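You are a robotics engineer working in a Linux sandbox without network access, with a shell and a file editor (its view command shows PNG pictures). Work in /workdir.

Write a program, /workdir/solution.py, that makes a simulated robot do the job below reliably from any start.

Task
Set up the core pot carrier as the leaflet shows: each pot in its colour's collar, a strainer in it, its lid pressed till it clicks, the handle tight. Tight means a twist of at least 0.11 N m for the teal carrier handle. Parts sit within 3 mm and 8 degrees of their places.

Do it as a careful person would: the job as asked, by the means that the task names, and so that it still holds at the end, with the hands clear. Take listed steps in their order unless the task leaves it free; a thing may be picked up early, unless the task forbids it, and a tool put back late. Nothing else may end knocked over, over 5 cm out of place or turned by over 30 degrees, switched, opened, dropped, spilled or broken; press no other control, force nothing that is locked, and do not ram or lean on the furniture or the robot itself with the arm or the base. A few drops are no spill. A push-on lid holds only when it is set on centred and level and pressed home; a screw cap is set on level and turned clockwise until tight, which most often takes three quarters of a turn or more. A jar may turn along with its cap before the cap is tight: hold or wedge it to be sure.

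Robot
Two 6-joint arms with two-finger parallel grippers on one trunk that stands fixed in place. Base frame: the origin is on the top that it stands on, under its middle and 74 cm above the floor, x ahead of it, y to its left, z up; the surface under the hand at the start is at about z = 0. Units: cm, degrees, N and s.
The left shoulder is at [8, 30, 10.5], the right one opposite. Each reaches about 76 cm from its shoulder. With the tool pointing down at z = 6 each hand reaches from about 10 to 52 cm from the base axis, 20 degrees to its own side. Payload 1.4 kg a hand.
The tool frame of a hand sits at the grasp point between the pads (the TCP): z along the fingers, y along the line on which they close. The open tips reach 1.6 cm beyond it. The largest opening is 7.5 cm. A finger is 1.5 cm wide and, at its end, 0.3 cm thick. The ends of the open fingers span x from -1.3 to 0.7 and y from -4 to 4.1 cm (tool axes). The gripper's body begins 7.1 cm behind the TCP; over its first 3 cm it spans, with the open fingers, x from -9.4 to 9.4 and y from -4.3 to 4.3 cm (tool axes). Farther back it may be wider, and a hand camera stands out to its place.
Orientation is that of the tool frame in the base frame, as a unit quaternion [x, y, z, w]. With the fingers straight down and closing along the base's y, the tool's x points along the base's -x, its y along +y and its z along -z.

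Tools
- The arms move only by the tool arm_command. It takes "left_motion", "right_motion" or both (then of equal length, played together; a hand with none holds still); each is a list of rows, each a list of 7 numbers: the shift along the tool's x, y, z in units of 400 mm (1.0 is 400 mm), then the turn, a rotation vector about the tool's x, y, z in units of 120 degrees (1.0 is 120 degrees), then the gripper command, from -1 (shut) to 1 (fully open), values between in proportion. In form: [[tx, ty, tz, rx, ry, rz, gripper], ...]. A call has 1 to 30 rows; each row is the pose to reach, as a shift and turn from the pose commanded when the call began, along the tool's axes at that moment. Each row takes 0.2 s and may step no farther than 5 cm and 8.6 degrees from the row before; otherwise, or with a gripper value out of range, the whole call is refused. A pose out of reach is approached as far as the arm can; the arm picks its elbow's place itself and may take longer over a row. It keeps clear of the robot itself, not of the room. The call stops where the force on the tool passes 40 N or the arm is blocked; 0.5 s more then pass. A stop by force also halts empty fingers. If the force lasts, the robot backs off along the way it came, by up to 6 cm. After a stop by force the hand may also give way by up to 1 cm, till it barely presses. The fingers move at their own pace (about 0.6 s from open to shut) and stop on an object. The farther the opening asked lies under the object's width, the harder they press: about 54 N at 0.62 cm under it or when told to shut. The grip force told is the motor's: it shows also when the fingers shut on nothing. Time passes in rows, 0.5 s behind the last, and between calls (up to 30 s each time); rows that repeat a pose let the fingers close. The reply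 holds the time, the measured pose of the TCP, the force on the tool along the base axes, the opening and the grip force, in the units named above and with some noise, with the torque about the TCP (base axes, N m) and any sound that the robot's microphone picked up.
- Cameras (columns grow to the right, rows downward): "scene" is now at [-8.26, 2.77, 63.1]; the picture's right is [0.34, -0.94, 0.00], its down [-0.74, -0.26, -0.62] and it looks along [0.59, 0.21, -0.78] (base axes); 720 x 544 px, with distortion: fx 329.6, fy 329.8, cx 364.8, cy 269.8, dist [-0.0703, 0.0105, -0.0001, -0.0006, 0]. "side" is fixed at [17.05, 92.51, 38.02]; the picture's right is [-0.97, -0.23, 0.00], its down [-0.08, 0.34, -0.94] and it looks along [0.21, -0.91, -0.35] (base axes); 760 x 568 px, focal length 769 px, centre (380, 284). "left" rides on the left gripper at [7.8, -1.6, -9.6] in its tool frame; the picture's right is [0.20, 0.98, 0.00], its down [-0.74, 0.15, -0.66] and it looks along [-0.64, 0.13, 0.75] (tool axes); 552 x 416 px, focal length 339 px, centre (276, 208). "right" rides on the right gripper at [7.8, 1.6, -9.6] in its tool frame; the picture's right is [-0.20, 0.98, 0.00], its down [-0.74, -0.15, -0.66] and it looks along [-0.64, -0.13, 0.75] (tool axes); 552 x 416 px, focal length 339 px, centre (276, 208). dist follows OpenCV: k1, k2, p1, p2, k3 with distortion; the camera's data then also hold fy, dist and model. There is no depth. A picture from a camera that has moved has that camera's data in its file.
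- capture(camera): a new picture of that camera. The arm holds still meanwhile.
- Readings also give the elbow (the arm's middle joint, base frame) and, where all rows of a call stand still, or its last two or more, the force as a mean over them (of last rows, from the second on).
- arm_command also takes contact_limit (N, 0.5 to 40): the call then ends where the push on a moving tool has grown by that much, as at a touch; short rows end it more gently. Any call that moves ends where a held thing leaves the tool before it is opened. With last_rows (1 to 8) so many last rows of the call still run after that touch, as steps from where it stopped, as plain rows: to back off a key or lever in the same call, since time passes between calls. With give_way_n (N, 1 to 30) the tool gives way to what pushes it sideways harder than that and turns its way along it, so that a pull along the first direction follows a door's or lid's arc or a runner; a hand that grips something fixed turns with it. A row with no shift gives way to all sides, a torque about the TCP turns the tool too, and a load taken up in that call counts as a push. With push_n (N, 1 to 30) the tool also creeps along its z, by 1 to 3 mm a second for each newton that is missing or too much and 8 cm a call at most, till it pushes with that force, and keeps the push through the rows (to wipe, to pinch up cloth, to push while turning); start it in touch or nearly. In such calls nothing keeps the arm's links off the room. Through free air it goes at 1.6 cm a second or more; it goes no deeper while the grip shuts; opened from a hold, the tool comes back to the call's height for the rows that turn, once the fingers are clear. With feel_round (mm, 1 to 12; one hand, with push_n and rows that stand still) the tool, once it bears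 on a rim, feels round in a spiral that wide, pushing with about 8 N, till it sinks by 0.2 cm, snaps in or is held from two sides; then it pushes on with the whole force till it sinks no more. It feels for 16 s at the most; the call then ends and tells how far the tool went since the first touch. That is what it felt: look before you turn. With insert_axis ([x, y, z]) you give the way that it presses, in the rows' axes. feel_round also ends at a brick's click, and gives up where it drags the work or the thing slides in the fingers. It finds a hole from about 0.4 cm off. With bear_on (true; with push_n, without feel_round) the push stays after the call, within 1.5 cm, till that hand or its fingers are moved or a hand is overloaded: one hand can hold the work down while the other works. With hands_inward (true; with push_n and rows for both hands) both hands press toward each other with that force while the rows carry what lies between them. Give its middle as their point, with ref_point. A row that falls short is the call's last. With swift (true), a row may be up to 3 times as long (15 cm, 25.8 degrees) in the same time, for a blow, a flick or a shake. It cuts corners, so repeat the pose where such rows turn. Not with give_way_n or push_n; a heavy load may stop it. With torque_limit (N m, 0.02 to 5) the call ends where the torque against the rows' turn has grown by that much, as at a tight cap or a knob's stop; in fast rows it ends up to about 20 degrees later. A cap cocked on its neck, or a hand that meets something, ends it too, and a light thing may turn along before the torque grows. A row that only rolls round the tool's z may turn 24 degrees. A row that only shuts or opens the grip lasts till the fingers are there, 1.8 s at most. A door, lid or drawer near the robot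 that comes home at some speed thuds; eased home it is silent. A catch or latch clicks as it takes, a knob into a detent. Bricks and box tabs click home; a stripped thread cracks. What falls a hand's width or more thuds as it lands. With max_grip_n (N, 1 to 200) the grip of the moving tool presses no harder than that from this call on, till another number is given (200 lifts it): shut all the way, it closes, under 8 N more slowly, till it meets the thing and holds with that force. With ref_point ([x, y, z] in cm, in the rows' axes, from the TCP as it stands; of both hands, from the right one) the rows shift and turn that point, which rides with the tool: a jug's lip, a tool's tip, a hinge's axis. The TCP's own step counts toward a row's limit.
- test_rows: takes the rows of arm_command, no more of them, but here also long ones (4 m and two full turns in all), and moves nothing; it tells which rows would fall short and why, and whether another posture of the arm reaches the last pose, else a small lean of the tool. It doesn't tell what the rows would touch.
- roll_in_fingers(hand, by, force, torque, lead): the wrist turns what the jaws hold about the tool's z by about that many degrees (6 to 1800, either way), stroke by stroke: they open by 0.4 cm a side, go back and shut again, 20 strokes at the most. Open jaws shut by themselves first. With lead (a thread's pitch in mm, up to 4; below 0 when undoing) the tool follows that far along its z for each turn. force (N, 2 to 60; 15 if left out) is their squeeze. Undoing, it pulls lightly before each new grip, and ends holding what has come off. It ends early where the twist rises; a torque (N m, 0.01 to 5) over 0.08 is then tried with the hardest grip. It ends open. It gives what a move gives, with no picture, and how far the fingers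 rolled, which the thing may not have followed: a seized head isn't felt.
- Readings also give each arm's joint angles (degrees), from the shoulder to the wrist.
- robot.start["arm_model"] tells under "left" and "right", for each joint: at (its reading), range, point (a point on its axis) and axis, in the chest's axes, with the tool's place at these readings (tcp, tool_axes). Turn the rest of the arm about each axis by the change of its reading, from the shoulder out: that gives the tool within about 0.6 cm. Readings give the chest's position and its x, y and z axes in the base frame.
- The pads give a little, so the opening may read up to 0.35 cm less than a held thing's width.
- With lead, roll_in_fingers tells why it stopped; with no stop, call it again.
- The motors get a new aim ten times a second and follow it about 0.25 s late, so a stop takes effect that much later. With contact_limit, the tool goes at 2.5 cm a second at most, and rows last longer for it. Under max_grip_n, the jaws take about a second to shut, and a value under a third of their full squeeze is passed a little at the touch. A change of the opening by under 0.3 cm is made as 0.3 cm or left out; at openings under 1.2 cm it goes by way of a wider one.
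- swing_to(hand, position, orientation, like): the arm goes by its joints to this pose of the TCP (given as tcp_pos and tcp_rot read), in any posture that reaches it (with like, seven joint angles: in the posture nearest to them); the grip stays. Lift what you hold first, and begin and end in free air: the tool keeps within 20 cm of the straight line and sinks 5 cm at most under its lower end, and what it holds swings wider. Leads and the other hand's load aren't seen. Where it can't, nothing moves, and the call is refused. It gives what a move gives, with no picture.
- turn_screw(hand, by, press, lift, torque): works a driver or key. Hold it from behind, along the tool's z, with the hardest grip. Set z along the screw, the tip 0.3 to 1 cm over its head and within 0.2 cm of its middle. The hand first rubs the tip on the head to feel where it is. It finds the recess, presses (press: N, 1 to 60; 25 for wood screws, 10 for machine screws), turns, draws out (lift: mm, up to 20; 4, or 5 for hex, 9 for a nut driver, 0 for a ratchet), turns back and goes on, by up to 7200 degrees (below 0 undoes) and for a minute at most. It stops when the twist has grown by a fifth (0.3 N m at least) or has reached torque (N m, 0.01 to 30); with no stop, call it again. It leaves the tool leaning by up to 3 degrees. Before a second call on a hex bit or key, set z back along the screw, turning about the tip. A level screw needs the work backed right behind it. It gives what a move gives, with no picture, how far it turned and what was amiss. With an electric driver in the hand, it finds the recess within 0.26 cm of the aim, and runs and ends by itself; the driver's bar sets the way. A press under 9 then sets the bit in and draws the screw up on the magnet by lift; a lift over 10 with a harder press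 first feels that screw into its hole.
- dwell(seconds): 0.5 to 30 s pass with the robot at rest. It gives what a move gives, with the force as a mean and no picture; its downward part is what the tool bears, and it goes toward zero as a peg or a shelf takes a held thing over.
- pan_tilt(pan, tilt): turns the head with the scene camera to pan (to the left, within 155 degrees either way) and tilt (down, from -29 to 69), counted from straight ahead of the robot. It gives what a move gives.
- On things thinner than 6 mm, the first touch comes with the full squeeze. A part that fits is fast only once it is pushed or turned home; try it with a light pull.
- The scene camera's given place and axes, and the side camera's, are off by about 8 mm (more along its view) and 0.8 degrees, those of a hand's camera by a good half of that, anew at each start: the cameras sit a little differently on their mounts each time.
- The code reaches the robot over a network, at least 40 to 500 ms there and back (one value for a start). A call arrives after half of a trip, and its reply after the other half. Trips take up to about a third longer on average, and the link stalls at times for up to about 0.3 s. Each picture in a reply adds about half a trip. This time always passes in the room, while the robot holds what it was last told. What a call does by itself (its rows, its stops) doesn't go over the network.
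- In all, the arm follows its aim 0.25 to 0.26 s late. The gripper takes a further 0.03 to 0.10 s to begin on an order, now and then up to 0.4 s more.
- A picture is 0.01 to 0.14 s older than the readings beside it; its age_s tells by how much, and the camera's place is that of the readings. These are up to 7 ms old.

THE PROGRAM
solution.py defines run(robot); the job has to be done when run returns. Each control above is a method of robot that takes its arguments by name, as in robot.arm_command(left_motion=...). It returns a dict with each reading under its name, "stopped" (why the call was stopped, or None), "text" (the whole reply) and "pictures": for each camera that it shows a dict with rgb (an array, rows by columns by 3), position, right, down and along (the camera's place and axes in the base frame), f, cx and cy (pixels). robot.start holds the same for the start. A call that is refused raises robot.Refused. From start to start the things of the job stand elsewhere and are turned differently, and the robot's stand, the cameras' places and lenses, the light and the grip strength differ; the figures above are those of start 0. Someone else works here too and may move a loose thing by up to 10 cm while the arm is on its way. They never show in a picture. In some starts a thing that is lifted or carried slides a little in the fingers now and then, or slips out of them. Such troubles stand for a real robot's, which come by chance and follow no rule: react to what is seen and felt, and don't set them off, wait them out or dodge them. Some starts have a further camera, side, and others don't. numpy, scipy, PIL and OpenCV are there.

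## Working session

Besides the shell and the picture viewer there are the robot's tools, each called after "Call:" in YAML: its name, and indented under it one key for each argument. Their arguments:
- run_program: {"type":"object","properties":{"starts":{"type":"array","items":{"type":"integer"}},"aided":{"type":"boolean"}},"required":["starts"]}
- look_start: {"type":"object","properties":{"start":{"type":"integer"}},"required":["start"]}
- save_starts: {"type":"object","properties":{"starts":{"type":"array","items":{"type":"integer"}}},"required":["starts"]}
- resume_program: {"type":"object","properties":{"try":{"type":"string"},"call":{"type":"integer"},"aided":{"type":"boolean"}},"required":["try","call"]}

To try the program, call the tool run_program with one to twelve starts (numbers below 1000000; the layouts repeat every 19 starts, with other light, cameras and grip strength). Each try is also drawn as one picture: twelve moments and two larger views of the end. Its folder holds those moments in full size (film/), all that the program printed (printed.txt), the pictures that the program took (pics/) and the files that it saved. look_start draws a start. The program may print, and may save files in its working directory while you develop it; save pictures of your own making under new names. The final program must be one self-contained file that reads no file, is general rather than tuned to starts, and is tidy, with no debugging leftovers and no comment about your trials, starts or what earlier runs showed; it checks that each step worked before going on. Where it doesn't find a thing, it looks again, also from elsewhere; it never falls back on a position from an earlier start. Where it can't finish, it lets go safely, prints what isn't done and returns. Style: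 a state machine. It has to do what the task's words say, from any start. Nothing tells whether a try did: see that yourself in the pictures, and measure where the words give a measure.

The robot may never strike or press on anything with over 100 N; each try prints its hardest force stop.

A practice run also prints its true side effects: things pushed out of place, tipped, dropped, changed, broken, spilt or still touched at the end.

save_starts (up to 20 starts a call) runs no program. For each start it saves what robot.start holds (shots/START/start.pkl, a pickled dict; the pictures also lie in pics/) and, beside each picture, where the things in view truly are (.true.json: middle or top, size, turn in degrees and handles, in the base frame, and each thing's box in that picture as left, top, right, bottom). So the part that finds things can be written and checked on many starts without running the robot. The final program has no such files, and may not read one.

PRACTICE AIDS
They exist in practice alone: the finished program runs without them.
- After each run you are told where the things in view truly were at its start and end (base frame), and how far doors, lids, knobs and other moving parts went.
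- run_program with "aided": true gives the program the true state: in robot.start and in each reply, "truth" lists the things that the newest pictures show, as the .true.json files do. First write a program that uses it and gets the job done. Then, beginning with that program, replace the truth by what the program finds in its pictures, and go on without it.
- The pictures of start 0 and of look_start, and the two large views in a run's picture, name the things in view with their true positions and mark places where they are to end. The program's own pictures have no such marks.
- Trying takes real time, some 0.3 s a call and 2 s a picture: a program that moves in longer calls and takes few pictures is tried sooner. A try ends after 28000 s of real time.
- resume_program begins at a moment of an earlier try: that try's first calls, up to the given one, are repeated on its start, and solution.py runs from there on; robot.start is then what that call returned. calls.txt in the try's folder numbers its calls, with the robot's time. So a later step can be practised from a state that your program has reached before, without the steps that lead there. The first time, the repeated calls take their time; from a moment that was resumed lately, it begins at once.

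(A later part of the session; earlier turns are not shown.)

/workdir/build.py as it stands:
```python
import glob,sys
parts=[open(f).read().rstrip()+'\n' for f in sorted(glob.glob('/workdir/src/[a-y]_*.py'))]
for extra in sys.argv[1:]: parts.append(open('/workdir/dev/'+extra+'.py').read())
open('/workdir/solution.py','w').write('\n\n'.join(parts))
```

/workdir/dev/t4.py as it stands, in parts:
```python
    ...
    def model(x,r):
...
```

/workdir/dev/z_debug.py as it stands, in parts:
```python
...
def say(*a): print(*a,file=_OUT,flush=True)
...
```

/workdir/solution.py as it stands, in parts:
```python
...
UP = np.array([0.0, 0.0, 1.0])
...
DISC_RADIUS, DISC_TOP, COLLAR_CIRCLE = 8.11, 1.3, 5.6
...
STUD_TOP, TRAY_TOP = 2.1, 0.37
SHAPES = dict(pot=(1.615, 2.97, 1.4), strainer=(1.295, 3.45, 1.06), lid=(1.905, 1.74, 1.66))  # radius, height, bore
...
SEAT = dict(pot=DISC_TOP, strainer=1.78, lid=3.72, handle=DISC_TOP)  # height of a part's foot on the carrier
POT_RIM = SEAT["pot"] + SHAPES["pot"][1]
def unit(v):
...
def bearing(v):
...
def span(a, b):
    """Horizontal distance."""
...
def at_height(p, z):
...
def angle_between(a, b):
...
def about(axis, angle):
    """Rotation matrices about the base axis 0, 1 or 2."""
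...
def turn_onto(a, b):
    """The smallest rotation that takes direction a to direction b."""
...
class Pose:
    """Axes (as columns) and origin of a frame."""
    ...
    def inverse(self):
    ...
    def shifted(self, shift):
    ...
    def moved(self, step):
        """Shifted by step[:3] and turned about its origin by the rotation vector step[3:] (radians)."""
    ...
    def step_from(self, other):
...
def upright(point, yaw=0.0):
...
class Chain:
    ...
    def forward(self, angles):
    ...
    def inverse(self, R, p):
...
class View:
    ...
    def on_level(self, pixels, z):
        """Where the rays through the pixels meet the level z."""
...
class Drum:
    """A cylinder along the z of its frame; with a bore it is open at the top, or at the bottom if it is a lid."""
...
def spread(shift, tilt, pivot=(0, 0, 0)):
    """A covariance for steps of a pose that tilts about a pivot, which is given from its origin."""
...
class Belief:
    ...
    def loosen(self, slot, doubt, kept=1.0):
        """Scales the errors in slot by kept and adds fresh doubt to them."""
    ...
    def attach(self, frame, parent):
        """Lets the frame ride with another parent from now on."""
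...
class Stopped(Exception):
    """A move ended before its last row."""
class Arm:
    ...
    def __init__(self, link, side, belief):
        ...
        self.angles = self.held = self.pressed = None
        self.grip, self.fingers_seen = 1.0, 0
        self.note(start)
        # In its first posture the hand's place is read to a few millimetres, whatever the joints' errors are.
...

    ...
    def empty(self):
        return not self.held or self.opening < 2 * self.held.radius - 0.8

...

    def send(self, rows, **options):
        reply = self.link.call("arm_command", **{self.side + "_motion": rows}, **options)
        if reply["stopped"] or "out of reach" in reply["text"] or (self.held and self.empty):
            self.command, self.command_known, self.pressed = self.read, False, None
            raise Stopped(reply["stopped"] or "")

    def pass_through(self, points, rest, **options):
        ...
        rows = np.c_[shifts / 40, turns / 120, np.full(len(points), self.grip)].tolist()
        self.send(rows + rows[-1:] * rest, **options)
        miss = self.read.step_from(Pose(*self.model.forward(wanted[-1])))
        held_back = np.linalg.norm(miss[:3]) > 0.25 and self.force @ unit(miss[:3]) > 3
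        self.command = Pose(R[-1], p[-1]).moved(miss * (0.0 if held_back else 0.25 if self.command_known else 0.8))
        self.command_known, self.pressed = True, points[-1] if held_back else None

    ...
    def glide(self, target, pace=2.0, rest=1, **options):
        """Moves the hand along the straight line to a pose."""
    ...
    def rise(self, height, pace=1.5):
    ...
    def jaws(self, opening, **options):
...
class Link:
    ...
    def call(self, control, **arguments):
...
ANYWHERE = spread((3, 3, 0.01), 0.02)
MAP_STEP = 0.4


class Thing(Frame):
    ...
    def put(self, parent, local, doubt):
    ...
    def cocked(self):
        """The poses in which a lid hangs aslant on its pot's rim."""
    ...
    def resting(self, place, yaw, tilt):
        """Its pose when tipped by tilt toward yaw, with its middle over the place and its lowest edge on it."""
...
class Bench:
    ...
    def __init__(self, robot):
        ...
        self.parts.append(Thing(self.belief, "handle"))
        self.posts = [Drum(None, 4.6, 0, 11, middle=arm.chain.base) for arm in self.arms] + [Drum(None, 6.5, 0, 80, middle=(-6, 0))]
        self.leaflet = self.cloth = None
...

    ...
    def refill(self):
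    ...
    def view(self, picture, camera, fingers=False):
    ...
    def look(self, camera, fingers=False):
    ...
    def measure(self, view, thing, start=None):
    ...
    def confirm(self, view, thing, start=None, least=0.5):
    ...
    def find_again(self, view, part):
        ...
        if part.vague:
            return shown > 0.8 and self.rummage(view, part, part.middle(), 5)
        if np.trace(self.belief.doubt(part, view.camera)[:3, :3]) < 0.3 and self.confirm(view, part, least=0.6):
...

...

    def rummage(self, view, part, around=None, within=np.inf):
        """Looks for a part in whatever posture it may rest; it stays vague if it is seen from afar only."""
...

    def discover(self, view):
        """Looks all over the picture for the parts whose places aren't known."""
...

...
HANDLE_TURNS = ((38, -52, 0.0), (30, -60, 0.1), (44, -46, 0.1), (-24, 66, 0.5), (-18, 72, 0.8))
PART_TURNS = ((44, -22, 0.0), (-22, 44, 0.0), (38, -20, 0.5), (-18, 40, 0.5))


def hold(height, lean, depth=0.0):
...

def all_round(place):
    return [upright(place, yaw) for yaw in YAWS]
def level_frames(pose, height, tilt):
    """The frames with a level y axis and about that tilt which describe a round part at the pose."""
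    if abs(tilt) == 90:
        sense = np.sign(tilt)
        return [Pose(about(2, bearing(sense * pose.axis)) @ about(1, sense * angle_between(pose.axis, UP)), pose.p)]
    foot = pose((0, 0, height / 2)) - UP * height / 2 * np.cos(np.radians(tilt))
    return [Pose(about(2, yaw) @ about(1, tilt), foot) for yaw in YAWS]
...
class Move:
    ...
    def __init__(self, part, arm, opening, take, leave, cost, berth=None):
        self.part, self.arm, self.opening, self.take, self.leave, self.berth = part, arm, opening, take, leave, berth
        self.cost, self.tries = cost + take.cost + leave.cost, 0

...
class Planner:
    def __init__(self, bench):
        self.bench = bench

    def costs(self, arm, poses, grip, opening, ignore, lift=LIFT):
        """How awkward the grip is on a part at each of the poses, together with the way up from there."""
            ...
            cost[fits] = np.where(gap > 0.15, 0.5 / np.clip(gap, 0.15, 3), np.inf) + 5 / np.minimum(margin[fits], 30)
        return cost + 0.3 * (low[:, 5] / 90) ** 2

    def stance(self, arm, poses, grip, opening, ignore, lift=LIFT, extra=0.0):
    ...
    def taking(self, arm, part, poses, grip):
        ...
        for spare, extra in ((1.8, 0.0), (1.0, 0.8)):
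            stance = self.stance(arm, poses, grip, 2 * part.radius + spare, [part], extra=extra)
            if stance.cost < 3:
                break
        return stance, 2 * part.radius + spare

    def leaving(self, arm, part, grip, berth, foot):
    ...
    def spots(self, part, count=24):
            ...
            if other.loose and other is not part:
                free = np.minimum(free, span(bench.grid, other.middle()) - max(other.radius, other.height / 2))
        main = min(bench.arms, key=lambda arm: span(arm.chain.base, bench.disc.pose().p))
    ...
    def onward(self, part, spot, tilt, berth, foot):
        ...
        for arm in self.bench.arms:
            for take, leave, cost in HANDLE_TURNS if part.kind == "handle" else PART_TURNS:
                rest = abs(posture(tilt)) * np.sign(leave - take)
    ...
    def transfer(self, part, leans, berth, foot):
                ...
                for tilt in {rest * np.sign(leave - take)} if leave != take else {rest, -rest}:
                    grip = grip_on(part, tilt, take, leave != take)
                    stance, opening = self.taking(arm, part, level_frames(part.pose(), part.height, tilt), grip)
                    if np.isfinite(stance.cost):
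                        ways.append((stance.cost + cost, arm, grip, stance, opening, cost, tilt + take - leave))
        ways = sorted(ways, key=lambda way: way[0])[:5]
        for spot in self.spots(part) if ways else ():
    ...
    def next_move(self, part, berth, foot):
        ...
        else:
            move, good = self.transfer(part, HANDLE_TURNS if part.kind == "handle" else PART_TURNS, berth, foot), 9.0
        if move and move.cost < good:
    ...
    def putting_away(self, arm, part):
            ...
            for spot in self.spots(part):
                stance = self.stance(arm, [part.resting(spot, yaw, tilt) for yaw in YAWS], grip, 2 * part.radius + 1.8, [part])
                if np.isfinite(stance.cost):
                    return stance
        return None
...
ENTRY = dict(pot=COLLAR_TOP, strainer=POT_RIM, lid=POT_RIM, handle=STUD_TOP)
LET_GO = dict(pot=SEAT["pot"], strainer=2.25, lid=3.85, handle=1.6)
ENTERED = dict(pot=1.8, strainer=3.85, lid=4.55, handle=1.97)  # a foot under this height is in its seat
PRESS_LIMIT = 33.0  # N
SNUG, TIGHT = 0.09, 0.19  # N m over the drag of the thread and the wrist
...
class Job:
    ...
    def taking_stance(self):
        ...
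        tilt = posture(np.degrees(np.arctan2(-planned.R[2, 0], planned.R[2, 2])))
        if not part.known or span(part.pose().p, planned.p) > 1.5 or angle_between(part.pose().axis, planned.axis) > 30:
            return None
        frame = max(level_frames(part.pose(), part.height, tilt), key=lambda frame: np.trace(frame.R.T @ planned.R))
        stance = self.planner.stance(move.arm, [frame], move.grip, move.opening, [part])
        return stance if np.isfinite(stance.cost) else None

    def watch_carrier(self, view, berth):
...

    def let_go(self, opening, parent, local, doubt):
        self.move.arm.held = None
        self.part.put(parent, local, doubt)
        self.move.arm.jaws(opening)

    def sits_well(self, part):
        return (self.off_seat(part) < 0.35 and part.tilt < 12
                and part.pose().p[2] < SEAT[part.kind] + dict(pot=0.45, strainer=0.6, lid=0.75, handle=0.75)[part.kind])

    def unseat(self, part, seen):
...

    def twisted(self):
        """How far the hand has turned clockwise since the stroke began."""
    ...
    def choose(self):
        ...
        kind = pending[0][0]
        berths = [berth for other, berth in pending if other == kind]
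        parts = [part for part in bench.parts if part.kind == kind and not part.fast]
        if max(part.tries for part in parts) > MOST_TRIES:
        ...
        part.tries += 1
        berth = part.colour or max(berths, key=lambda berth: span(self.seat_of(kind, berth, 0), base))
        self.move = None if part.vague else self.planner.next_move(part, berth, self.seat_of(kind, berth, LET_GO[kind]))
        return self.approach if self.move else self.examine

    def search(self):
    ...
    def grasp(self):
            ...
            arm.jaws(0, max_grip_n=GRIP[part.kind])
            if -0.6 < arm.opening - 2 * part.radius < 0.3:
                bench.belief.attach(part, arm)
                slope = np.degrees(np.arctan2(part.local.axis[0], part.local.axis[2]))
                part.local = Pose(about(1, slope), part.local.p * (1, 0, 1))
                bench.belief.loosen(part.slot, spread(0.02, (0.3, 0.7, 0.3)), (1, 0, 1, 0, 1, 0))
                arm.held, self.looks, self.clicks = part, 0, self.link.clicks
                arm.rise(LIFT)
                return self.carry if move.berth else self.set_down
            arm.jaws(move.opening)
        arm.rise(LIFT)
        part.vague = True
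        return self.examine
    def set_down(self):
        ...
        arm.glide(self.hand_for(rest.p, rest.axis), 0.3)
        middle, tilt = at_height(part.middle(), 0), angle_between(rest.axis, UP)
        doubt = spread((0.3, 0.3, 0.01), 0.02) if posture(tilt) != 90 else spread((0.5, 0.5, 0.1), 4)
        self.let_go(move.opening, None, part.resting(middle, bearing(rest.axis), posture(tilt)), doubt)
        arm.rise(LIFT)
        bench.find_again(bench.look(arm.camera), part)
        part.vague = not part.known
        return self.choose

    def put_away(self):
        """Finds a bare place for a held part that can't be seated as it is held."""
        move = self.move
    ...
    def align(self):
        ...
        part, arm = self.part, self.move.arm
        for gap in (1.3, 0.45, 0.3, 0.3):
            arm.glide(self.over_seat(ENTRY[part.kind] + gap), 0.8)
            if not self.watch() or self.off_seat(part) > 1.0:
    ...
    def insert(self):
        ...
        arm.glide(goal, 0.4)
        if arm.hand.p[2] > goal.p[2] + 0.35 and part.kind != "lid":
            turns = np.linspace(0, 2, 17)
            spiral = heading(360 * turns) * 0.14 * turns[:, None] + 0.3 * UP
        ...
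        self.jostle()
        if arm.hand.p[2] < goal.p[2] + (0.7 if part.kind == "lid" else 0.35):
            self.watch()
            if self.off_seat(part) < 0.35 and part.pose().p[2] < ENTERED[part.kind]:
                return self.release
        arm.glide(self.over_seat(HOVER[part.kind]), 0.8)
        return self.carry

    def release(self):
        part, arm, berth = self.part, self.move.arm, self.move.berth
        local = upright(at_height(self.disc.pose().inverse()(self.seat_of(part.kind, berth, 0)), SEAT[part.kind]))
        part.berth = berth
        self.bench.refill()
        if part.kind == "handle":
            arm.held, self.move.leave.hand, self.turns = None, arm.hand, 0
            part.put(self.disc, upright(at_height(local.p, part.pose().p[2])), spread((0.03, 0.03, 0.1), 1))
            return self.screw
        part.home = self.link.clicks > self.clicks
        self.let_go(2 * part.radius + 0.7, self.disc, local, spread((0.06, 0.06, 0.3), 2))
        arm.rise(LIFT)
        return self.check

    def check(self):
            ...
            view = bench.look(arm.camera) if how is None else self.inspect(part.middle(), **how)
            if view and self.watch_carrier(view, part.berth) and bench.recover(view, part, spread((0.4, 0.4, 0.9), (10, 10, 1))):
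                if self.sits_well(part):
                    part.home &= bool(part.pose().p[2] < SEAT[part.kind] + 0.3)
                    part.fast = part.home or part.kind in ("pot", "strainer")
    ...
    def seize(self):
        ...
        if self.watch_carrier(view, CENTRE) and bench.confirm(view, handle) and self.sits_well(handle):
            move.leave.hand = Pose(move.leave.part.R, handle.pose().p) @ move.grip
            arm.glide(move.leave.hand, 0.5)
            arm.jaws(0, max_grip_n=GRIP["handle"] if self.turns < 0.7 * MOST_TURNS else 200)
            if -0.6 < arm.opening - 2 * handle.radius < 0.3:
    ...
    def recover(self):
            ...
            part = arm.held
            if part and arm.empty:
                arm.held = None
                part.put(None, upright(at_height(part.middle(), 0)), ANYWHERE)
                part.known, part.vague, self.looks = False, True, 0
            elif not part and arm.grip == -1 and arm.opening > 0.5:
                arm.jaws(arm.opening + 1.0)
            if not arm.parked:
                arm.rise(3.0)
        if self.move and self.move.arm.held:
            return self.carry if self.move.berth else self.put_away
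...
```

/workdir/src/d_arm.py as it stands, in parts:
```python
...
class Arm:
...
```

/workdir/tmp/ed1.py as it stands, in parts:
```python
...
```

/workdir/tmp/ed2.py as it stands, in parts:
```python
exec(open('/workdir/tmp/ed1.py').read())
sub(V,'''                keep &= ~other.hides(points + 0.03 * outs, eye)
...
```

```bash
cd /workdir && cp -r src tmp/src_v4 && cat > tmp/e40.py <<'E'
exec(open('/workdir/tmp/ed1.py').read())
# ---- arm
sub(D,"self.grip, self.fingers_seen = 1.0, 0\n","self.grip, self.clasp, self.fingers_seen = 1.0, 0.0, 0\n")
sub(D,"self.opening < 2 * self.held.radius - 0.8","self.opening < self.clasp - 0.8")
sub(D,'''    def send(self, rows, **options):
        reply = self.link.call("arm_command", **{self.side + "_motion": rows}, **options)
        if reply["stopped"] or "out of reach" in reply["text"] or (self.held and self.empty):
            self.command, self.command_known, self.pressed = self.read, False, None
            raise Stopped(reply["stopped"] or "")
''','''    def halt(self):
        self.command, self.command_known, self.pressed = self.read, False, None
        raise Stopped

    def send(self, rows, **options):
        """Plays the rows and tells whether all of them were within reach."""
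        reply = self.link.call("arm_command", **{self.side + "_motion": rows}, **options)
        if reply["stopped"] or (self.held and self.empty):
            self.halt()
        return "out of reach" not in reply["text"]
''')
sub(D,'''        self.send(rows + rows[-1:] * rest, **options)
        miss = self.read.step_from(Pose(*self.model.forward(wanted[-1])))
        held_back = np.linalg.norm(miss[:3]) > 0.25 and self.force @ unit(miss[:3]) > 3
        self.command = Pose(R[-1], p[-1]).moved(miss * (0.0 if held_back else 0.25 if self.command_known else 0.8))
''','''        within = self.send(rows + rows[-1:] * rest, **options)
        miss = self.read.step_from(Pose(*self.model.forward(wanted[-1])))
        if not within and np.linalg.norm(miss[:3]) > 0.7:
            self.halt()
        held_back = np.linalg.norm(miss[:3]) > 0.25 and self.force @ unit(miss[:3]) > 3
        gain = 0.8 if not (self.command_known and within) else 0.45 if len(points) == 1 else 0.25
        self.command = Pose(R[-1], p[-1]).moved(miss * gain * (not held_back))
''')
# ---- bench
sub(B,"Drum(None, 4.6, 0, 11, middle=arm.chain.base)","Drum(None, 5.3, 0, 11, middle=arm.model.base)")
s=open(B).read(); a=s.index("    def rummage("); b=s.index("    def discover(")
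open(B,'w').write(s[:a]+'''    def postures(self, view, part, pixel, along, askew):
        """The poses, with their doubts, in which a part may rest behind the pixel: plainly, or else askew on something."""
        place = view.on_level(pixel, part.radius + TRAY_TOP)
        floor = self.ground(view, place, part.radius + 0.5)
        if askew:
            floors = [floor] + [POT_RIM] * bool(span(place, self.disc.pose().p) < DISC_RADIUS + 2)
            ways = [(z, yaw, tilt) for z in floors for tilt in range(0, 181, 36) for yaw in range(0, 360, 45 if tilt % 180 else 360)]
        else:
            ways = [(floor, 0, 0), (floor, 0, 180)] + [(floor, along + yaw, 90) for yaw in range(0, 360, 30 if part.kind in SHAPES else 180)]
        for z, yaw, tilt in ways:
            pose = part.resting(z * UP, yaw, tilt)
            middle = pose(UP * part.height / 2)
            doubt = spread((1.2, 1.2, 1.0 if askew else 0.3), 15 if askew else (4, 4, 15), middle - pose.p)
            yield pose.shifted(view.on_level(pixel, middle[2]) - middle), doubt if askew or tilt == 90 or z > 1 else ANYWHERE

    def rummage(self, view, part, around=None, within=np.inf):
        """Looks for a part in whatever posture it may rest; it stays vague if it is seen from afar only."""
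        before, options = (part.known, part.local, self.belief.P.copy()), []
        blobs = [blob for blob in self.blobs(view, part) if around is None or span(view.on_level(blob[0], around[2]), around) < within]
        for askew in (False, True):
            for pixel, along in blobs:
                if not askew or np.linalg.norm(view.on_level(pixel, 2.0) - view.pose.p) < CLOSE:
                    for pose, doubt in self.postures(view, part, pixel, along, askew):
                        part.put(None, pose, doubt)
                        fit = self.measure(view, part)
                        options.append((fit.merit - fit.surprise - 0.12 * fit.count * askew, pose, doubt, fit))
            options.sort(key=lambda option: -option[0])
            if options and options[0][3].support > 0.75:
                break
        for _, pose, doubt, fit in options[:1]:
            part.put(None, pose, doubt)
            close = np.linalg.norm(part.middle() - view.pose.p) < CLOSE and self.in_view(view, part) > 0.6
            if self.confirm(view, part, fit.pose, 0.55 if close else 0.35):
                part.vague = not close
                return True
        part.known, part.local, self.belief.P = before
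        part.known &= around is None
        return False

'''+s[b:])
sub(B,"MAP_STEP = 0.4\n","MAP_STEP = 0.4\nCLOSE = 36.0  # from this near a camera makes out a part's posture\n")
sub(B,"return shown > 0.8 and self.rummage(view, part, part.middle(), 5)","return shown > 0.6 and self.rummage(view, part, part.middle(), 5)")
# ---- plan
sub(P,"PART_TURNS = ((44, -22, 0.0), (-22, 44, 0.0), (38, -20, 0.5), (-18, 40, 0.5))\n",
"PART_TURNS = ((44, -22, 0.0), (-22, 44, 0.0), (38, -20, 0.5), (-18, 40, 0.5))\nLID_TURNS = ((-30, 52, 0.0), (-28, 48, 1.0), (-24, 48, 2.0))  # from its back onto its side\n")
sub(P,'''def all_round(place):''','''def grip_by_ends(part, tilt, lean):
    """The hold on the two ends of a lying part."""
    return Pose(about(1, -tilt) @ about(2, 90.0), UP * part.height / 2) @ hold(0.0, lean, 0.3)


def by_ends(grip):
    return abs(grip.R[2, 1]) > 0.7


def breadth(part, grip):
    return part.height if by_ends(grip) else 2 * part.radius


def turns_for(part, tilt):
    return HANDLE_TURNS if part.kind == "handle" else LID_TURNS if part.kind == "lid" and abs(posture(tilt)) == 180 else PART_TURNS


def all_round(place):''')
sub(P,'''    if abs(tilt) == 90:
        sense = np.sign(tilt)
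        return [Pose(about(2, bearing(sense * pose.axis)) @ about(1, sense * angle_between(pose.axis, UP)), pose.p)]
''','''    slant = angle_between(pose.axis, UP)
    if 9 < slant < 171:
        senses = [np.sign(tilt)] if abs(tilt) == 90 else [1, -1]
        return [Pose(about(2, bearing(sense * pose.axis)) @ about(1, sense * slant), pose.p) for sense in senses]
''')
sub(P,'''        self.bench = bench

    def costs(''','''        self.bench, self.spurned = bench, []

    def spurn(self, hand):
        """Makes poses like one in which something went wrong less welcome."""
        self.spurned.append(hand)

    def costs(''')
sub(P,'''        return cost + 0.3 * (low[:, 5] / 90) ** 2
''','''        for hand in self.spurned:
            cost += 2.5 * np.exp(-(span(p, hand.p) / 4) ** 2 - (3 - np.sum(R * hand.R, (1, 2))) / 0.2)
        return cost + 0.3 * (low[:, 5] / 90) ** 2
''')
sub(P,'''            stance = self.stance(arm, poses, grip, 2 * part.radius + spare, [part], extra=extra)
            if stance.cost < 3:
                break
        return stance, 2 * part.radius + spare
''','''            stance = self.stance(arm, poses, grip, breadth(part, grip) + spare, [part], extra=extra)
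            if stance.cost < 3:
                break
        return stance, breadth(part, grip) + spare
''')
sub(P,"span(bench.grid, other.middle()) - max(other.radius, other.height / 2))","span(bench.grid, other.middle()) - max(other.radius, other.height / 2) - 3 * bool(other.stuck))")
sub(P,'''for take, leave, cost in HANDLE_TURNS if part.kind == "handle" else PART_TURNS:''','''for take, leave, cost in turns_for(part, tilt):''')
sub(P,'''                    grip = grip_on(part, tilt, take, leave != take)
                    stance, opening = self.taking(arm, part, level_frames(part.pose(), part.height, tilt), grip)
                    if np.isfinite(stance.cost):
                        ways.append((stance.cost + cost, arm, grip, stance, opening, cost, tilt + take - leave))
''','''                    grips = [grip_on(part, tilt, take, leave != take)]
                    if leave == take and rest == 90 and part.kind in SHAPES:
                        grips.append(grip_by_ends(part, tilt, take))
                    for grip in grips:
                        stance, opening = self.taking(arm, part, level_frames(part.pose(), part.height, tilt), grip)
                        if np.isfinite(stance.cost):
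                            ways.append((stance.cost + cost, arm, grip, stance, opening, cost, tilt + take - leave))
''')
sub(P,'''self.transfer(part, HANDLE_TURNS if part.kind == "handle" else PART_TURNS, berth, foot), 9.0''','''self.transfer(part, turns_for(part, part.tilt), berth, foot), 9.0''')
sub(P,"for yaw in YAWS], grip, 2 * part.radius + 1.8, [part])\n                if np.isfinite(stance.cost):\n                    return stance","for yaw in YAWS], grip, arm.clasp + 1.8, [part])\n                if np.isfinite(stance.cost):\n                    return stance")
# ---- job
sub(J,'strainer=2.25, lid=3.85, handle=1.6)','strainer=2.25, lid=POT_RIM - 0.12, handle=1.55)')
sub(J,'''ENTERED = dict(pot=1.8, strainer=3.85, lid=4.55, handle=1.97)  # a foot under this height is in its seat
''','''ENTERED = dict(pot=1.8, strainer=3.85, lid=4.7, handle=2.25)  # a foot is in its seat under this height
CENTRED = dict(pot=0.35, strainer=0.35, lid=0.42, handle=0.13)  # and this near to the seat's axis
''')
sub(J,'''        frame = max(level_frames(part.pose(), part.height, tilt), key=lambda frame: np.trace(frame.R.T @ planned.R))
        stance = self.planner.stance(move.arm, [frame], move.grip, move.opening, [part])
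        return stance if np.isfinite(stance.cost) else None
''','''        frame = max(level_frames(part.pose(), part.height, tilt), key=lambda frame: np.trace(frame.R.T @ planned.R))
        stance = self.planner.stance(move.arm, [frame], move.grip, move.opening, [part])
        return stance if np.isfinite(stance.cost) and np.linalg.norm(frame.step_from(planned)[3:]) < np.radians(25) else None
''')
sub(J,"if not part.known or span(part.pose().p, planned.p) > 1.5 or angle_between(part.pose().axis, planned.axis) > 30:","if not part.known or span(part.pose().p, planned.p) > 1.5 or posture(part.tilt) != abs(tilt):")
sub(J,'''    def let_go(self, opening, parent, local, doubt):
        self.move.arm.held = None
        self.part.put(parent, local, doubt)
        self.move.arm.jaws(opening)

    def sits_well(self, part):
        return (self.off_seat(part) < 0.35 and part.tilt < 12
                and part.pose().p[2] < SEAT[part.kind] + dict(pot=0.45, strainer=0.6, lid=0.75, handle=0.75)[part.kind])
''','''    def seat(self, part, berth, height, doubt):
        """Takes a part for one that rests in its seat."""
        self.move.arm.held, part.berth = None, berth
        part.put(self.disc, upright(self.disc.pose().inverse()(self.seat_of(part.kind, berth, height))), doubt)
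        self.bench.refill()

    def sits_well(self, part):
        raised = part.pose().p[2] - SEAT[part.kind]
        return self.off_seat(part) < 0.35 and part.tilt < 11 and -0.5 < raised < dict(pot=0.45, strainer=0.6, lid=0.65, handle=0.95)[part.kind]
''')
sub(J,'''    def twisted(self):''','''    def berth_for(self, part):
        """Its own seat or else the farthest open one, with the place of the part's foot as it is let go there."""
        base = self.arms_near(self.disc.pose().p)[0].chain.base
        berths = [part.colour] if part.colour else [berth for kind, berth in self.pending() if kind == part.kind]
        berth = max(berths, key=lambda berth: span(self.seat_of(part.kind, berth, 0), base))
        return berth, self.seat_of(part.kind, berth, LET_GO[part.kind])

    def twisted(self):''')
sub(J,'''        berths = [berth for other, berth in pending if other == kind]
''','')
sub(J,'''        berth = part.colour or max(berths, key=lambda berth: span(self.seat_of(kind, berth, 0), base))
        self.move = None if part.vague else self.planner.next_move(part, berth, self.seat_of(kind, berth, LET_GO[kind]))
        return self.approach if self.move else self.examine
''','''        self.move = None if part.vague else self.planner.next_move(part, *self.berth_for(part))
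        return self.approach if self.move else self.make_room if part.stuck and not part.vague else self.examine

    def make_room(self):
        """Moves a neighbour away from a part that the fingers can't get at."""
        middle = self.part.middle()
        near = [part for part in self.bench.parts if part.loose and not part.vague and 0 < span(part.middle(), middle) < 9]
        for part in sorted(near, key=lambda part: span(part.middle(), middle)):
            self.move = self.planner.transfer(part, SHIFTS, *self.berth_for(part))
            if self.move:
                self.part = part
                return self.approach
        return self.examine
''')
sub(J,'''            if -0.6 < arm.opening - 2 * part.radius < 0.3:
                bench.belief.attach(part, arm)
                slope = np.degrees(np.arctan2(part.local.axis[0], part.local.axis[2]))
                part.local = Pose(about(1, slope), part.local.p * (1, 0, 1))
                bench.belief.loosen(part.slot, spread(0.02, (0.3, 0.7, 0.3)), (1, 0, 1, 0, 1, 0))
                arm.held, self.looks, self.clicks = part, 0, self.link.clicks
                arm.rise(LIFT)
                return self.carry if move.berth else self.set_down
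            arm.jaws(move.opening)
        arm.rise(LIFT)
''','''            if -0.6 < arm.opening - breadth(part, move.grip) < 0.12:
                bench.belief.attach(part, arm)
                middle, axis = part.local(UP * part.height / 2) * (1, 0, 1), part.local.axis
                R = turn_onto(UP, axis * ((0, 1, 0) if by_ends(move.grip) else (1, 0, 1)))  # the pads square it up
                part.local = Pose(R, middle - R[:, 2] * part.height / 2)
                bench.belief.loosen(part.slot, spread(0.02, (0.3, 0.7, 0.3)), (1, 0, 1, 0, 1, 0))
                arm.held, arm.clasp, self.looks, self.clicks = part, arm.opening, 0, self.link.clicks
                arm.rise(LIFT)
                return self.carry if move.berth else self.set_down
            arm.jaws(move.opening)
        self.planner.spurn(arm.hand)
        arm.rise(LIFT)
''')
sub(J,'''        middle, tilt = at_height(part.middle(), 0), angle_between(rest.axis, UP)
        doubt = spread((0.3, 0.3, 0.01), 0.02) if posture(tilt) != 90 else spread((0.5, 0.5, 0.1), 4)
        self.let_go(move.opening, None, part.resting(middle, bearing(rest.axis), posture(tilt)), doubt)
        arm.rise(LIFT)
        bench.find_again(bench.look(arm.camera), part)
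        part.vague = not part.known
        return self.choose
''','''        middle, tilt = at_height(part.middle(), 0), angle_between(rest.axis, UP)
        doubt = spread((0.3, 0.3, 0.01), 0.02) if posture(tilt) != 90 else spread((0.5, 0.5, 0.1), 4)
        arm.held, part.vague, part.stuck = None, tilt > 1, 0
        part.put(None, part.resting(middle, bearing(rest.axis), posture(tilt)), doubt)
        arm.jaws(move.opening)
        arm.rise(LIFT)
        bench.find_again(bench.look(arm.camera), part)
        part.vague |= not part.known
        return self.choose
''')
sub(J,'''        for gap in (1.3, 0.45, 0.3, 0.3):
''','''        for gap in (1.3, 0.45) + (0.3,) * (5 if part.kind == "handle" else 2):
''')
sub(J,'''        if arm.hand.p[2] > goal.p[2] + 0.35 and part.kind != "lid":
''','''        sinks = part.kind in ("pot", "strainer")
        if sinks and arm.hand.p[2] > goal.p[2] + 0.35:
''')
sub(J,'''        if arm.hand.p[2] < goal.p[2] + (0.7 if part.kind == "lid" else 0.35):
            self.watch()
            if self.off_seat(part) < 0.35 and part.pose().p[2] < ENTERED[part.kind]:
                return self.release
        arm.glide(self.over_seat(HOVER[part.kind]), 0.8)
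        return self.carry

    def release(self):
        part, arm, berth = self.part, self.move.arm, self.move.berth
        local = upright(at_height(self.disc.pose().inverse()(self.seat_of(part.kind, berth, 0)), SEAT[part.kind]))
        part.berth = berth
        self.bench.refill()
        if part.kind == "handle":
            arm.held, self.move.leave.hand, self.turns = None, arm.hand, 0
            part.put(self.disc, upright(at_height(local.p, part.pose().p[2])), spread((0.03, 0.03, 0.1), 1))
            return self.screw
        part.home = self.link.clicks > self.clicks
        self.let_go(2 * part.radius + 0.7, self.disc, local, spread((0.06, 0.06, 0.3), 2))
        arm.rise(LIFT)
        return self.check
''','''        if arm.hand.p[2] < goal.p[2] + (0.35 if sinks else 0.8):
            self.watch()
            if self.off_seat(part) < CENTRED[part.kind] and part.pose().p[2] < ENTERED[part.kind]:
                return self.engage if part.kind == "handle" else self.release
        self.move.misses += 1
        if self.move.misses % 3:
            arm.rise(ENTRY[part.kind] + 1.0 - min(part.pose().p[2], ENTRY[part.kind]), 0.6)
            return self.align
        self.planner.spurn(arm.hand)
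        arm.rise(HOVER[part.kind] - LET_GO[part.kind], 0.8)
        return self.carry

    def release(self):
        part, arm = self.part, self.move.arm
        part.home = self.link.clicks > self.clicks
        self.seat(part, self.move.berth, SEAT[part.kind] + 0.1 * (part.kind == "lid"), spread((0.06, 0.06, 0.2), 1.5))
        arm.jaws(2 * part.radius + 0.7)
        arm.rise(LIFT)
        return self.check

    def engage(self):
        """Begins the first stroke with the handle as it is held."""
        height = self.part.pose().p[2]
        self.move.leave.hand, self.turns = self.over_seat(height), 0
        self.seat(self.part, CENTRE, height, spread((0.07, 0.07, 0.1), 1))
        return self.screw
''')
sub(P,"self.cost, self.tries = cost + take.cost + leave.cost, 0","self.cost, self.tries, self.misses = cost + take.cost + leave.cost, 0, 0")
sub(J,'''            if view and self.watch_carrier(view, part.berth) and bench.recover(view, part, spread((0.4, 0.4, 0.9), (10, 10, 1))):
''','''            if view and self.watch_carrier(view, part.berth) and bench.recover(
                    view, part, spread((0.4, 0.4, 0.7), (14, 14, 1)), guesses=part.cocked() if part.kind == "lid" else ()):
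''')
sub(J,'''            move.leave.hand = Pose(move.leave.part.R, handle.pose().p) @ move.grip
            arm.glide(move.leave.hand, 0.5)
''','''            move.leave.hand = Pose(move.leave.part.R, self.seat_of("handle", CENTRE, handle.pose().p[2])) @ move.grip
            arm.glide(Pose(move.leave.part.R, handle.pose().p) @ move.grip, 0.5)
''')
sub(J,'''            if part and arm.empty:
                arm.held = None
''','''            if part and arm.empty and self.move.berth and self.off_seat(part) < 2:
                self.seat(part, self.move.berth, SEAT[part.kind], spread((0.06, 0.06, 0.3), 1.5))
            elif part and arm.empty:
                arm.held = None
''')
sub(J,'''                arm.jaws(arm.opening + 1.0)
            if not arm.parked:
''','''                arm.jaws(arm.opening + 1.0)
            if not arm.parked:
                self.planner.spurn(arm.hand)
''')
E
python tmp/e40.py && python build.py z_debug && python -c "import ast;ast.parse(open('/workdir/solution.py').read())" && cat dev/t19.py | head -40; ls dev; cat dev/p6.py | head -20
```

```text
# dry planning for a handle moved by up to 10 cm
import sys; sys.path.insert(0,'/workdir/dev')
from lib import *
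rng=np.random.default_rng(int(sys.argv[1]))
for i,h in ((9,(1,-46)),(8,(7.5,-48)),(0,(16,-9)),(4,(-2.5,-47))):
    d=pickle.load(open(f'/workdir/shots/{i}/start.pkl','rb'))
    class Rb: start=d
    B=Bench(Rb); P=Planner(B); v=B.view(d['pictures']['scene'],B.scene); B.chart(v); B.sweep(v); H=B.parts[-1]
    B.bare|=(B.over_table(B.grid)>0)&(span(B.grid,np.array([*h,0]))<18)
    for a in B.arms: a.park=P.parking(a)
    for k,q in enumerate(B.parts[:-1]):
        q.put(B.disc,upright(at_height(collar_offset(COLOURS[k%6]),SEAT[q.kind])),FIXED); q.berth=COLOURS[k%6]
    for n in range(7):
        while True:
            base=min((a.chain.base for a in B.arms),key=lambda b:span(b,np.array(h))); p=at_height(h,0)+heading(bearing(base-at_height(h,0))+rng.uniform(-60,60))*rng.uniform(5,10); H.put(None,H.resting(p,rng.uniform(0,360),90),FIXED)
            if min(span(H.pose()((0,0,z)),base) for z in (0,3.6,7.2))>6.5: break
        t=time.time(); print(i,'r %.0f az %.0f yaw %.0f'%(span(p,base),bearing(p-base),wrap(bearing(H.pose().axis)-bearing(p-base))),'view',[''.join(a.side[0] for a in B.arms if P.viewpoint(a,H.middle(),distance=22,lowest=10,**how)) for how in VIEWS],end=' ')
        for n in range(4):
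            m=P.next_move(H,'centre',at_height(B.disc.pose().p,1.6))
            if not m: print('XX',end=''); break
            print('%s%.1f(%d/%d r%d)'%(m.arm.side[0],m.cost,angle_between(m.take.hand.axis,-UP)+.5,angle_between(m.leave.hand.axis,-UP)+.5,span(m.leave.part.p,m.arm.chain.base)),end='')
            if m.berth: print('s%d'%m.leave.stroke,end=''); break
            H.local=m.leave.part
        print(' %.1fs'%(time.time()-t))
base.py
brief.sh
data.py
exp_head.py
fake.py
geo1.py
ins.py
lib.py
mkstate.py
p1.py
p2.py
p3.py
p4.py
p5.py
p6.py
replay.py
sh.py
slides.py
t1.py
t10.py
t11.py
t12.py
t13.py
t14.py
t15.py
t16.py
t17.py
t18.py
t19.py
t2.py
t20.py
t21.py
t22.py
t23.py
t24.py
t25.py
t26.py
t27.py
t28.py
t29.py
t3.py
t4.py
t5.py
t6.py
t7.py
t8.py
t9.py
z_debug.py
STEPS[:]=[('handle',CENTRE)]
_insert=Job.insert
TR=[(0,0)]+[(r,a) for r in (0.1,0.17,0.25,0.35,0.55) for a in (0,90,180,270)]+[(0,0)]
def _ins_(self):
    part,arm,b=self.part,self.move.arm,self.bench
    if not TR: return self.put_away
    r,a=TR.pop(0); d=r*heading(a)
    arm.glide(self.over_seat(2.45).shifted(d),0.4); self.watch(); m0=part.pose().p-self.seat_of('handle',CENTRE,0); d0=self.disc.pose().p.copy()
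    g=self.over_seat(1.55).shifted(d); arm.glide(g,0.4); z=part.pose().p[2]; F=arm.force.copy(); self.jostle(3)
    self.watch(); m=part.pose().p-self.seat_of('handle',CENTRE,0)
    say('TRIAL',r,a,'before',m0,'z %.2f'%z,'after',m,'step',_S['step'][:3],'F',F,'disc moved',(self.disc.pose().p-d0)[:2],'tilt %.1f'%part.tilt,'pic',_S['pic'])
    arm.glide(self.over_seat(3.2).shifted(d),0.6); self.jostle(3); self.watch(); self.move.tries=0
    return self.align
Job.insert=_ins_
_sd=Job.set_down
def _sd2(self):
    r=_sd(self); return r if TR else None
Job.set_down=_sd2
```

```bash
cd /workdir && cat > tmp/e41.py <<'E'
exec(open('/workdir/tmp/ed1.py').read())
sub(J,"self.make_room if part.stuck and not part.vague else","self.make_room if part.stuck % 2 and not part.vague else")
sub(J,'''        middle = self.part.middle()
        near =''','''        self.part.stuck += 1
        middle = self.part.middle()
        near =''')
E
python tmp/e41.py; cat > dev/h1.py <<'E'
# harness: lets parts fall on purpose, and skips those that can't be had again
_RNG=np.random.default_rng(int(globals().get('SEED',1))); _DROP={}; _PD=globals().get('PD',0.5); _SEEN=set()
_send=Arm.send
def _sd(self,rows,**o):
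    p=self.held
    if p:
        if id(p) not in _DROP: _DROP[id(p)]=int(_RNG.integers(3,20)) if _RNG.random()<_PD else 10**6
        _DROP[id(p)]-=len(rows)
        if _DROP[id(p)]<0:
            k=len(rows)+_DROP[id(p)]; _DROP[id(p)]=10**6; g=grip_for(self.clasp+0.5)
            rows=(rows+rows[-1:]*2)[:k+2]
            self.link.call('arm_command',**{self.side+'_motion':[r[:6]+[g if i>=k else -1.0] for i,r in enumerate(rows)]})
            self.link.call('arm_command',**{self.side+'_motion':[[0.0]*6+[-1.0]]*2})
            say('DROP',p,'from',p.middle(),'disc off %.1f'%span(p.middle(),_S['job'].disc.pose().p)); _SEEN.clear()
            self.command,self.command_known,self.pressed=self.read,False,None
            raise Stopped
    return _send(self,rows,**o)
Arm.send=_sd
_c2=Link.call
def _c3(self,control,**kw):
    r=_c2(self,control,**kw)
    if control=='capture':
        for t in r.get('truth') or ():
            key=(t['name'],tuple(np.round(np.array(t['centre'])/2)))
            if t.get('tilt',0)>8 and key not in _SEEN and any(w in t['name'] for w in('pot','strainer','handle')): _SEEN.add(key); say('TRUTH',t['name'][-14:],t['centre'],'tilt',t['tilt'],'pic',_S['pic'])
    return r
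Link.call=_c3
_fin=Job.finish
def _finish(self):
    pend=self.pending()
    if not pend or any(a.held for a in self.arms) or self.part is None: return _fin(self)
    kind=pend[0][0]; parts=[p for p in self.bench.parts if p.kind==kind and not p.fast]
    p=max(parts,key=lambda p:(p.tries>MOST_TRIES,not p.known)); p.fast=True; self.looks=0
    berth=p.colour or p.berth or pend[0][1]; say('SKIP',p,berth,'known',p.known,p.middle(),'tilt %.0f'%p.tilt,'pic',_S['pic'])
    order=['pot','strainer','lid','handle']
    STEPS[:]=[s for s in STEPS if not(s[1]==berth and order.index(s[0])>=order.index(kind))]
    for k in order[order.index(kind)+1:3]:
        q=[q for q in self.bench.parts if q.kind==k and not q.fast]
    return self.choose
Job.finish=_finish
MOST_TROUBLES=100; MOST_TRIES=12; MOST_LOOKS=10
Job.verify=lambda self:None
E
python build.py z_debug h1; cd dev && python t19.py 1 2>&1 | cut -c1-120
```

```text
9 r 14 az -130 yaw -77 view ['r', 'r', 'r'] r7.3(4/4 r33)r3.0(38/52 r29)r1.8(0/0 r22)s180 1.6s
9 r 12 az -129 yaw -33 view ['r', 'r', 'r'] r7.9(4/4 r28)r3.4(38/52 r26)r1.8(0/0 r22)s180 1.8s
9 r 14 az -77 yaw -90 view ['lr', 'lr', 'lr'] r3.5(24/66 r30)r1.8(0/0 r22)s180 0.6s
9 r 11 az -105 yaw -110 view ['r', 'r', 'r'] r10.4(22/22 r29)r3.1(38/52 r25)r1.8(0/0 r22)s180 1.2s
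9 r 12 az -91 yaw 1 view ['lr', 'lr', 'lr'] r3.6(24/66 r30)r1.8(0/0 r22)s180 0.6s
9 r 11 az -90 yaw 83 view ['r', 'r', 'r'] r3.5(24/66 r30)r1.8(0/0 r22)s180 0.6s
9 r 14 az -139 yaw -26 view ['r', 'r', 'r'] r8.5(12/12 r25)r3.5(24/66 r30)r1.8(0/0 r22)s180 1.2s
8 r 13 az -74 yaw 63 view ['lr', 'lr', 'lr'] r3.5(24/66 r29)r1.8(0/0 r16)s180 0.7s
8 r 12 az -87 yaw -49 view ['lr', 'lr', 'lr'] r3.5(24/66 r29)r1.8(0/0 r16)s180 0.6s
8 r 12 az -107 yaw 77 view ['r', 'r', 'r'] r3.5(24/66 r27)r1.8(0/0 r16)s180 0.6s
8 r 15 az -61 yaw -134 view ['lr', 'lr', 'lr'] r3.9(30/60 r27)r1.8(0/0 r16)s180 0.7s
8 r 14 az -59 yaw 6 view ['lr', 'lr', 'lr'] r3.6(24/66 r30)r1.8(0/0 r16)s180 0.7s
8 r 12 az -92 yaw 34 view ['lr', 'lr', 'lr'] r3.6(24/66 r27)r1.8(0/0 r16)s180 0.6s
8 r 10 az -87 yaw -2 view ['lr', 'lr', 'lr'] r3.6(24/66 r29)r1.8(0/0 r16)s180 0.6s
0 r 18 az 85 yaw 161 view ['lr', 'lr', 'lr'] r6.9(4/4 r37)r3.1(38/52 r33)l1.9(0/0 r34)s180 1.9s
0 r 19 az 55 yaw -126 view ['lr', 'lr', 'lr'] r3.5(38/52 r30)l1.9(0/0 r34)s180 0.9s
0 r 19 az 75 yaw -127 view ['lr', 'lr', 'lr'] r3.4(38/52 r32)l1.9(0/0 r34)s180 0.9s
0 r 18 az 44 yaw 126 view ['lr', 'lr', 'lr'] r3.5(38/52 r30)l1.9(0/0 r34)s180 0.9s
0 r 19 az 72 yaw 160 view ['lr', 'lr', 'lr'] r6.8(4/4 r35)r3.2(38/52 r32)l1.9(0/0 r34)s180 1.9s
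0 r 15 az 50 yaw 52 view ['lr', 'lr', 'lr'] l3.1(38/52 r29)l1.9(0/0 r34)s180 0.9s
0 r 17 az 81 yaw -151 view ['lr', 'lr', 'lr'] r7.9(12/12 r32)r3.2(38/52 r30)l1.9(0/0 r34)s180 1.9s
4 r 16 az -134 yaw -53 view ['r', 'r', 'r'] r8.1(20/20 r25)r3.5(24/66 r29)r1.8(0/0 r22)s180 1.5s
4 r 15 az -137 yaw -10 view ['r', 'r', 'r'] r3.9(24/66 r29)r1.8(0/0 r22)s180 0.6s
4 r 16 az -91 yaw 62 view ['lr', 'lr', 'lr'] r3.5(24/66 r29)r1.8(0/0 r22)s180 0.7s
4 r 13 az -144 yaw 22 view ['lr', 'lr', 'lr'] r3.5(24/66 r30)r1.8(0/0 r22)s180 0.6s
4 r 12 az -96 yaw 172 view ['r', 'r', 'r'] XX 0.3s
4 r 15 az -130 yaw 67 view ['r', 'r', 'r'] r3.5(24/66 r30)r1.8(0/0 r22)s180 0.7s
4 r 14 az -99 yaw -147 view ['lr', 'lr', 'lr'] r9.5(22/22 r28)r3.1(38/52 r26)r1.7(0/0 r22)s180 1.3s
```

```bash
cd /workdir && cat > tmp/e42.py <<'E'
exec(open('/workdir/tmp/ed1.py').read())
sub(P,'''                    if leave == take and rest == 90 and part.kind in SHAPES:
                        grips.append(grip_by_ends(part, tilt, take))
''','''                    if leave == take and rest == 90:
                        grips.append(spare_grip(part, tilt, take))
''')
sub(P,'''def grip_by_ends(part, tilt, lean):
    """The hold on the two ends of a lying part."""
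''','''def spare_grip(part, tilt, lean):
    """Another hold on a lying part: on the handle's foot, or on the two ends of any other."""
    if part.kind == "handle":
        return hold(HANDLE[0][2] / 2, tilt + lean, 0.4)
''')
E
python tmp/e42.py; cat >> dev/h1.py <<'E'
_run2=run
def run(robot):
    global _RNG
    _RNG=np.random.default_rng(int(abs(sum(robot.start['left_tcp_pos'])+sum(robot.start['right_tcp_pos']))*100)+globals().get('SEED',0)); _run2(robot)
E
python build.py z_debug h1; cd dev && python t19.py 1 2>&1 | cut -c1-120 | grep "yaw 172"
```

```text
4 r 12 az -96 yaw 172 view ['r', 'r', 'r'] r7.8(12/12 r28)r3.1(38/52 r26)r1.7(0/0 r22)s180 1.5s
```

Call:
run_program:
  starts: [1,3,5]
  aided: true

```text
start 1: the program ran to its end; ended at 3073 s after 2549 calls; force stops 1, the hardest at 40 N; side effects: none; picture: runs/019_start1/film.png
truly, at the start (base frame, cm): carrier disc middle [30.6, -17.3, 1.1], turned -90.0 degrees; red core pot middle [37.8, -41.0, 1.9], turned -90.0 degrees; white core strainer middle [44.5, -41.0, 2.2], turned -90.0 degrees; orange core pot middle [37.7, 16.4, 1.9], turned -84.0 degrees; white core strainer middle [44.4, 17.2, 2.2], turned -84.0 degrees; yellow core pot middle [39.2, 2.9, 1.9], turned -84.0 degrees; white core strainer middle [45.9, 3.6, 2.2], turned -84.0 degrees; green core pot middle [37.8, -47.8, 1.9], turned -90.0 degrees; white core strainer middle [44.5, -47.8, 2.2], turned -90.0 degrees; blue core pot middle [37.8, -34.2, 1.9], turned -90.0 degrees; white core strainer middle [44.5, -34.2, 2.2], turned -90.0 degrees; purple core pot middle [38.5, 9.7, 1.9], turned -84.0 degrees; white core strainer middle [45.1, 10.4, 2.2], turned -84.0 degrees; pale blue pot lid middle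 [31.1, -41.0, 1.3], turned -90.0 degrees; pale blue pot lid middle [31.1, 15.7, 1.3], turned -84.0 degrees; pale blue pot lid middle [32.6, 2.2, 1.3], turned -84.0 degrees
truly, at the end (base frame, cm): carrier disc middle [30.5, -17.3, 1.1], turned -90.0 degrees; red core pot middle [36.3, -17.3, 2.8], turned -59.0 degrees; white core strainer middle [27.6, -12.4, 3.5], turned -71.0 degrees; orange core pot middle [33.3, -22.1, 2.8], turned 159.0 degrees; white core strainer middle [24.8, -17.3, 3.5], turned -175.0 degrees; yellow core pot middle [27.8, -22.2, 2.8], turned 160.0 degrees; white core strainer middle [33.3, -22.0, 3.5], turned -154.0 degrees; green core pot middle [24.9, -17.3, 2.8], turned 59.0 degrees; white core strainer middle [32.7, -12.6, 3.4], turned -78.0 degrees; blue core pot middle [27.7, -12.4, 2.8], turned -39.0 degrees; white core strainer middle [36.3, -17.3, 3.5], turned -87.0 degrees; purple core pot middle [33.4, -12.4, 3.4], turned -79.0 degrees; white core strainer middle [27.8, -22.3, 3.5], turned 37.0 degrees; pale blue pot lid middle [33.2, -18.2, 3.2], turned 124.0 degrees; pale blue pot lid middle [34.0, -3.7, 0.9], turned -92.0 degrees; pale blue pot lid middle [32.8, -12.5, 5.8], turned 179.0 degrees
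Not done: lid (blue)
Not done: lid (purple)
Not done: handle (centre)

start 3: the program ran to its end; ended at 1412 s after 914 calls; force stops 0; side effects: none; picture: runs/019_start3/film.png
truly, at the start (base frame, cm): carrier disc middle [30.4, -16.5, 1.1], turned 25.0 degrees; red core pot middle [37.8, -41.0, 1.9], turned -90.0 degrees; white core strainer middle [44.5, -41.0, 2.2], turned -90.0 degrees; orange core pot middle [36.4, 15.7, 1.9], turned -86.0 degrees; white core strainer middle [43.1, 16.2, 2.2], turned -86.0 degrees; yellow core pot middle [37.5, 2.1, 1.9], turned -86.0 degrees; white core strainer middle [44.1, 2.7, 2.2], turned -86.0 degrees; green core pot middle [37.8, -47.8, 1.9], turned -90.0 degrees; white core strainer middle [44.5, -47.8, 2.2], turned -90.0 degrees; blue core pot middle [37.8, -34.2, 1.9], turned -90.0 degrees; white core strainer middle [44.5, -34.2, 2.2], turned -90.0 degrees; purple core pot middle [36.9, 8.9, 1.9], turned -86.0 degrees; white core strainer middle [43.6, 9.4, 2.2], turned -86.0 degrees; pale blue pot lid middle [31.1, -41.0, 1.3], turned -90.0 degrees; pale blue pot lid middle [29.7, 15.2, 1.3], turned -86.0 degrees; pale blue pot lid middle [30.8, 1.6, 1.3], turned -86.0 degrees
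truly, at the end (base frame, cm): carrier disc middle [30.6, -16.6, 1.1], turned 26.0 degrees; red core pot middle [28.3, -11.6, 2.8], turned -36.0 degrees; white core strainer middle [36.2, -17.1, 3.5], turned -95.0 degrees; orange core pot middle [33.8, -12.0, 2.8], turned 5.0 degrees; white core strainer middle [27.5, -21.1, 3.5], turned 95.0 degrees; yellow core pot middle [36.2, -17.0, 2.8], turned -178.0 degrees; white core strainer middle [33.0, -21.7, 3.5], turned -107.0 degrees; green core pot middle [33.0, -21.6, 2.8], turned -60.0 degrees; white core strainer middle [28.2, -11.6, 3.5], turned 22.0 degrees; blue core pot middle [27.5, -21.2, 2.8], turned -60.0 degrees; white core strainer middle [33.8, -12.0, 3.5], turned -98.0 degrees; purple core pot middle [25.0, -16.1, 2.8], turned -156.0 degrees; white core strainer middle [25.0, -16.0, 3.5], turned -104.0 degrees; pale blue pot lid middle [36.2, -17.0, 4.7], turned -180.0 degrees; pale blue pot lid middle [27.5, -21.2, 4.7], turned 141.0 degrees; pale blue pot lid middle [33.0, -21.6, 4.7], turned 26.0 degrees

start 5: the program ran to its end; ended at 1363 s after 778 calls; force stops 0; side effects: none; picture: runs/019_start5/film.png
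truly, at the start (base frame, cm): carrier disc middle [28.7, -19.6, 1.1], turned 176.0 degrees; red core pot middle [37.8, -41.0, 1.9], turned -90.0 degrees; white core strainer middle [44.5, -41.0, 2.2], turned -90.0 degrees; orange core pot middle [37.0, 14.7, 1.9], turned -81.0 degrees; white core strainer middle [43.6, 15.7, 2.2], turned -81.0 degrees; yellow core pot middle [39.1, 1.3, 1.9], turned -81.0 degrees; white core strainer middle [45.7, 2.3, 2.2], turned -81.0 degrees; green core pot middle [37.8, -47.8, 1.9], turned -90.0 degrees; white core strainer middle [44.5, -47.8, 2.2], turned -90.0 degrees; blue core pot middle [37.8, -34.2, 1.9], turned -90.0 degrees; white core strainer middle [44.5, -34.2, 2.2], turned -90.0 degrees; purple core pot middle [38.0, 8.0, 1.9], turned -81.0 degrees; white core strainer middle [44.6, 9.0, 2.2], turned -81.0 degrees; pale blue pot lid middle [31.1, -41.0, 1.3], turned -90.0 degrees; pale blue pot lid middle [30.4, 13.7, 1.3], turned -81.0 degrees; pale blue pot lid middle [32.4, 0.3, 1.3], turned -81.0 degrees
truly, at the end (base frame, cm): carrier disc middle [28.6, -19.6, 1.1], turned 178.0 degrees; red core pot middle [28.5, -25.3, 2.8], turned -65.0 degrees; white core strainer middle [33.4, -22.7, 3.5], turned -88.0 degrees; orange core pot middle [23.6, -22.2, 2.8], turned -140.0 degrees; white core strainer middle [23.6, -22.2, 3.5], turned 140.0 degrees; yellow core pot middle [24.0, -16.6, 2.8], turned -122.0 degrees; white core strainer middle [28.9, -14.0, 3.5], turned -84.0 degrees; green core pot middle [28.9, -14.0, 2.8], turned -24.0 degrees; blue core pot middle [33.6, -17.0, 2.8], turned -40.0 degrees; white core strainer middle [33.7, -17.0, 3.5], turned -41.0 degrees; purple core pot middle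 [33.4, -22.7, 2.8], turned -121.0 degrees; white core strainer middle [23.9, -16.6, 3.5], turned -137.0 degrees; pale blue pot lid middle [33.8, -28.1, 1.5], turned 16.0 degrees; pale blue pot lid middle [28.5, -25.3, 4.7], turned -113.0 degrees; pale blue pot lid middle [28.9, -14.0, 4.7], turned 36.0 degrees; pale blue pot lid middle [33.4, -22.7, 4.7], turned -108.0 degrees
```

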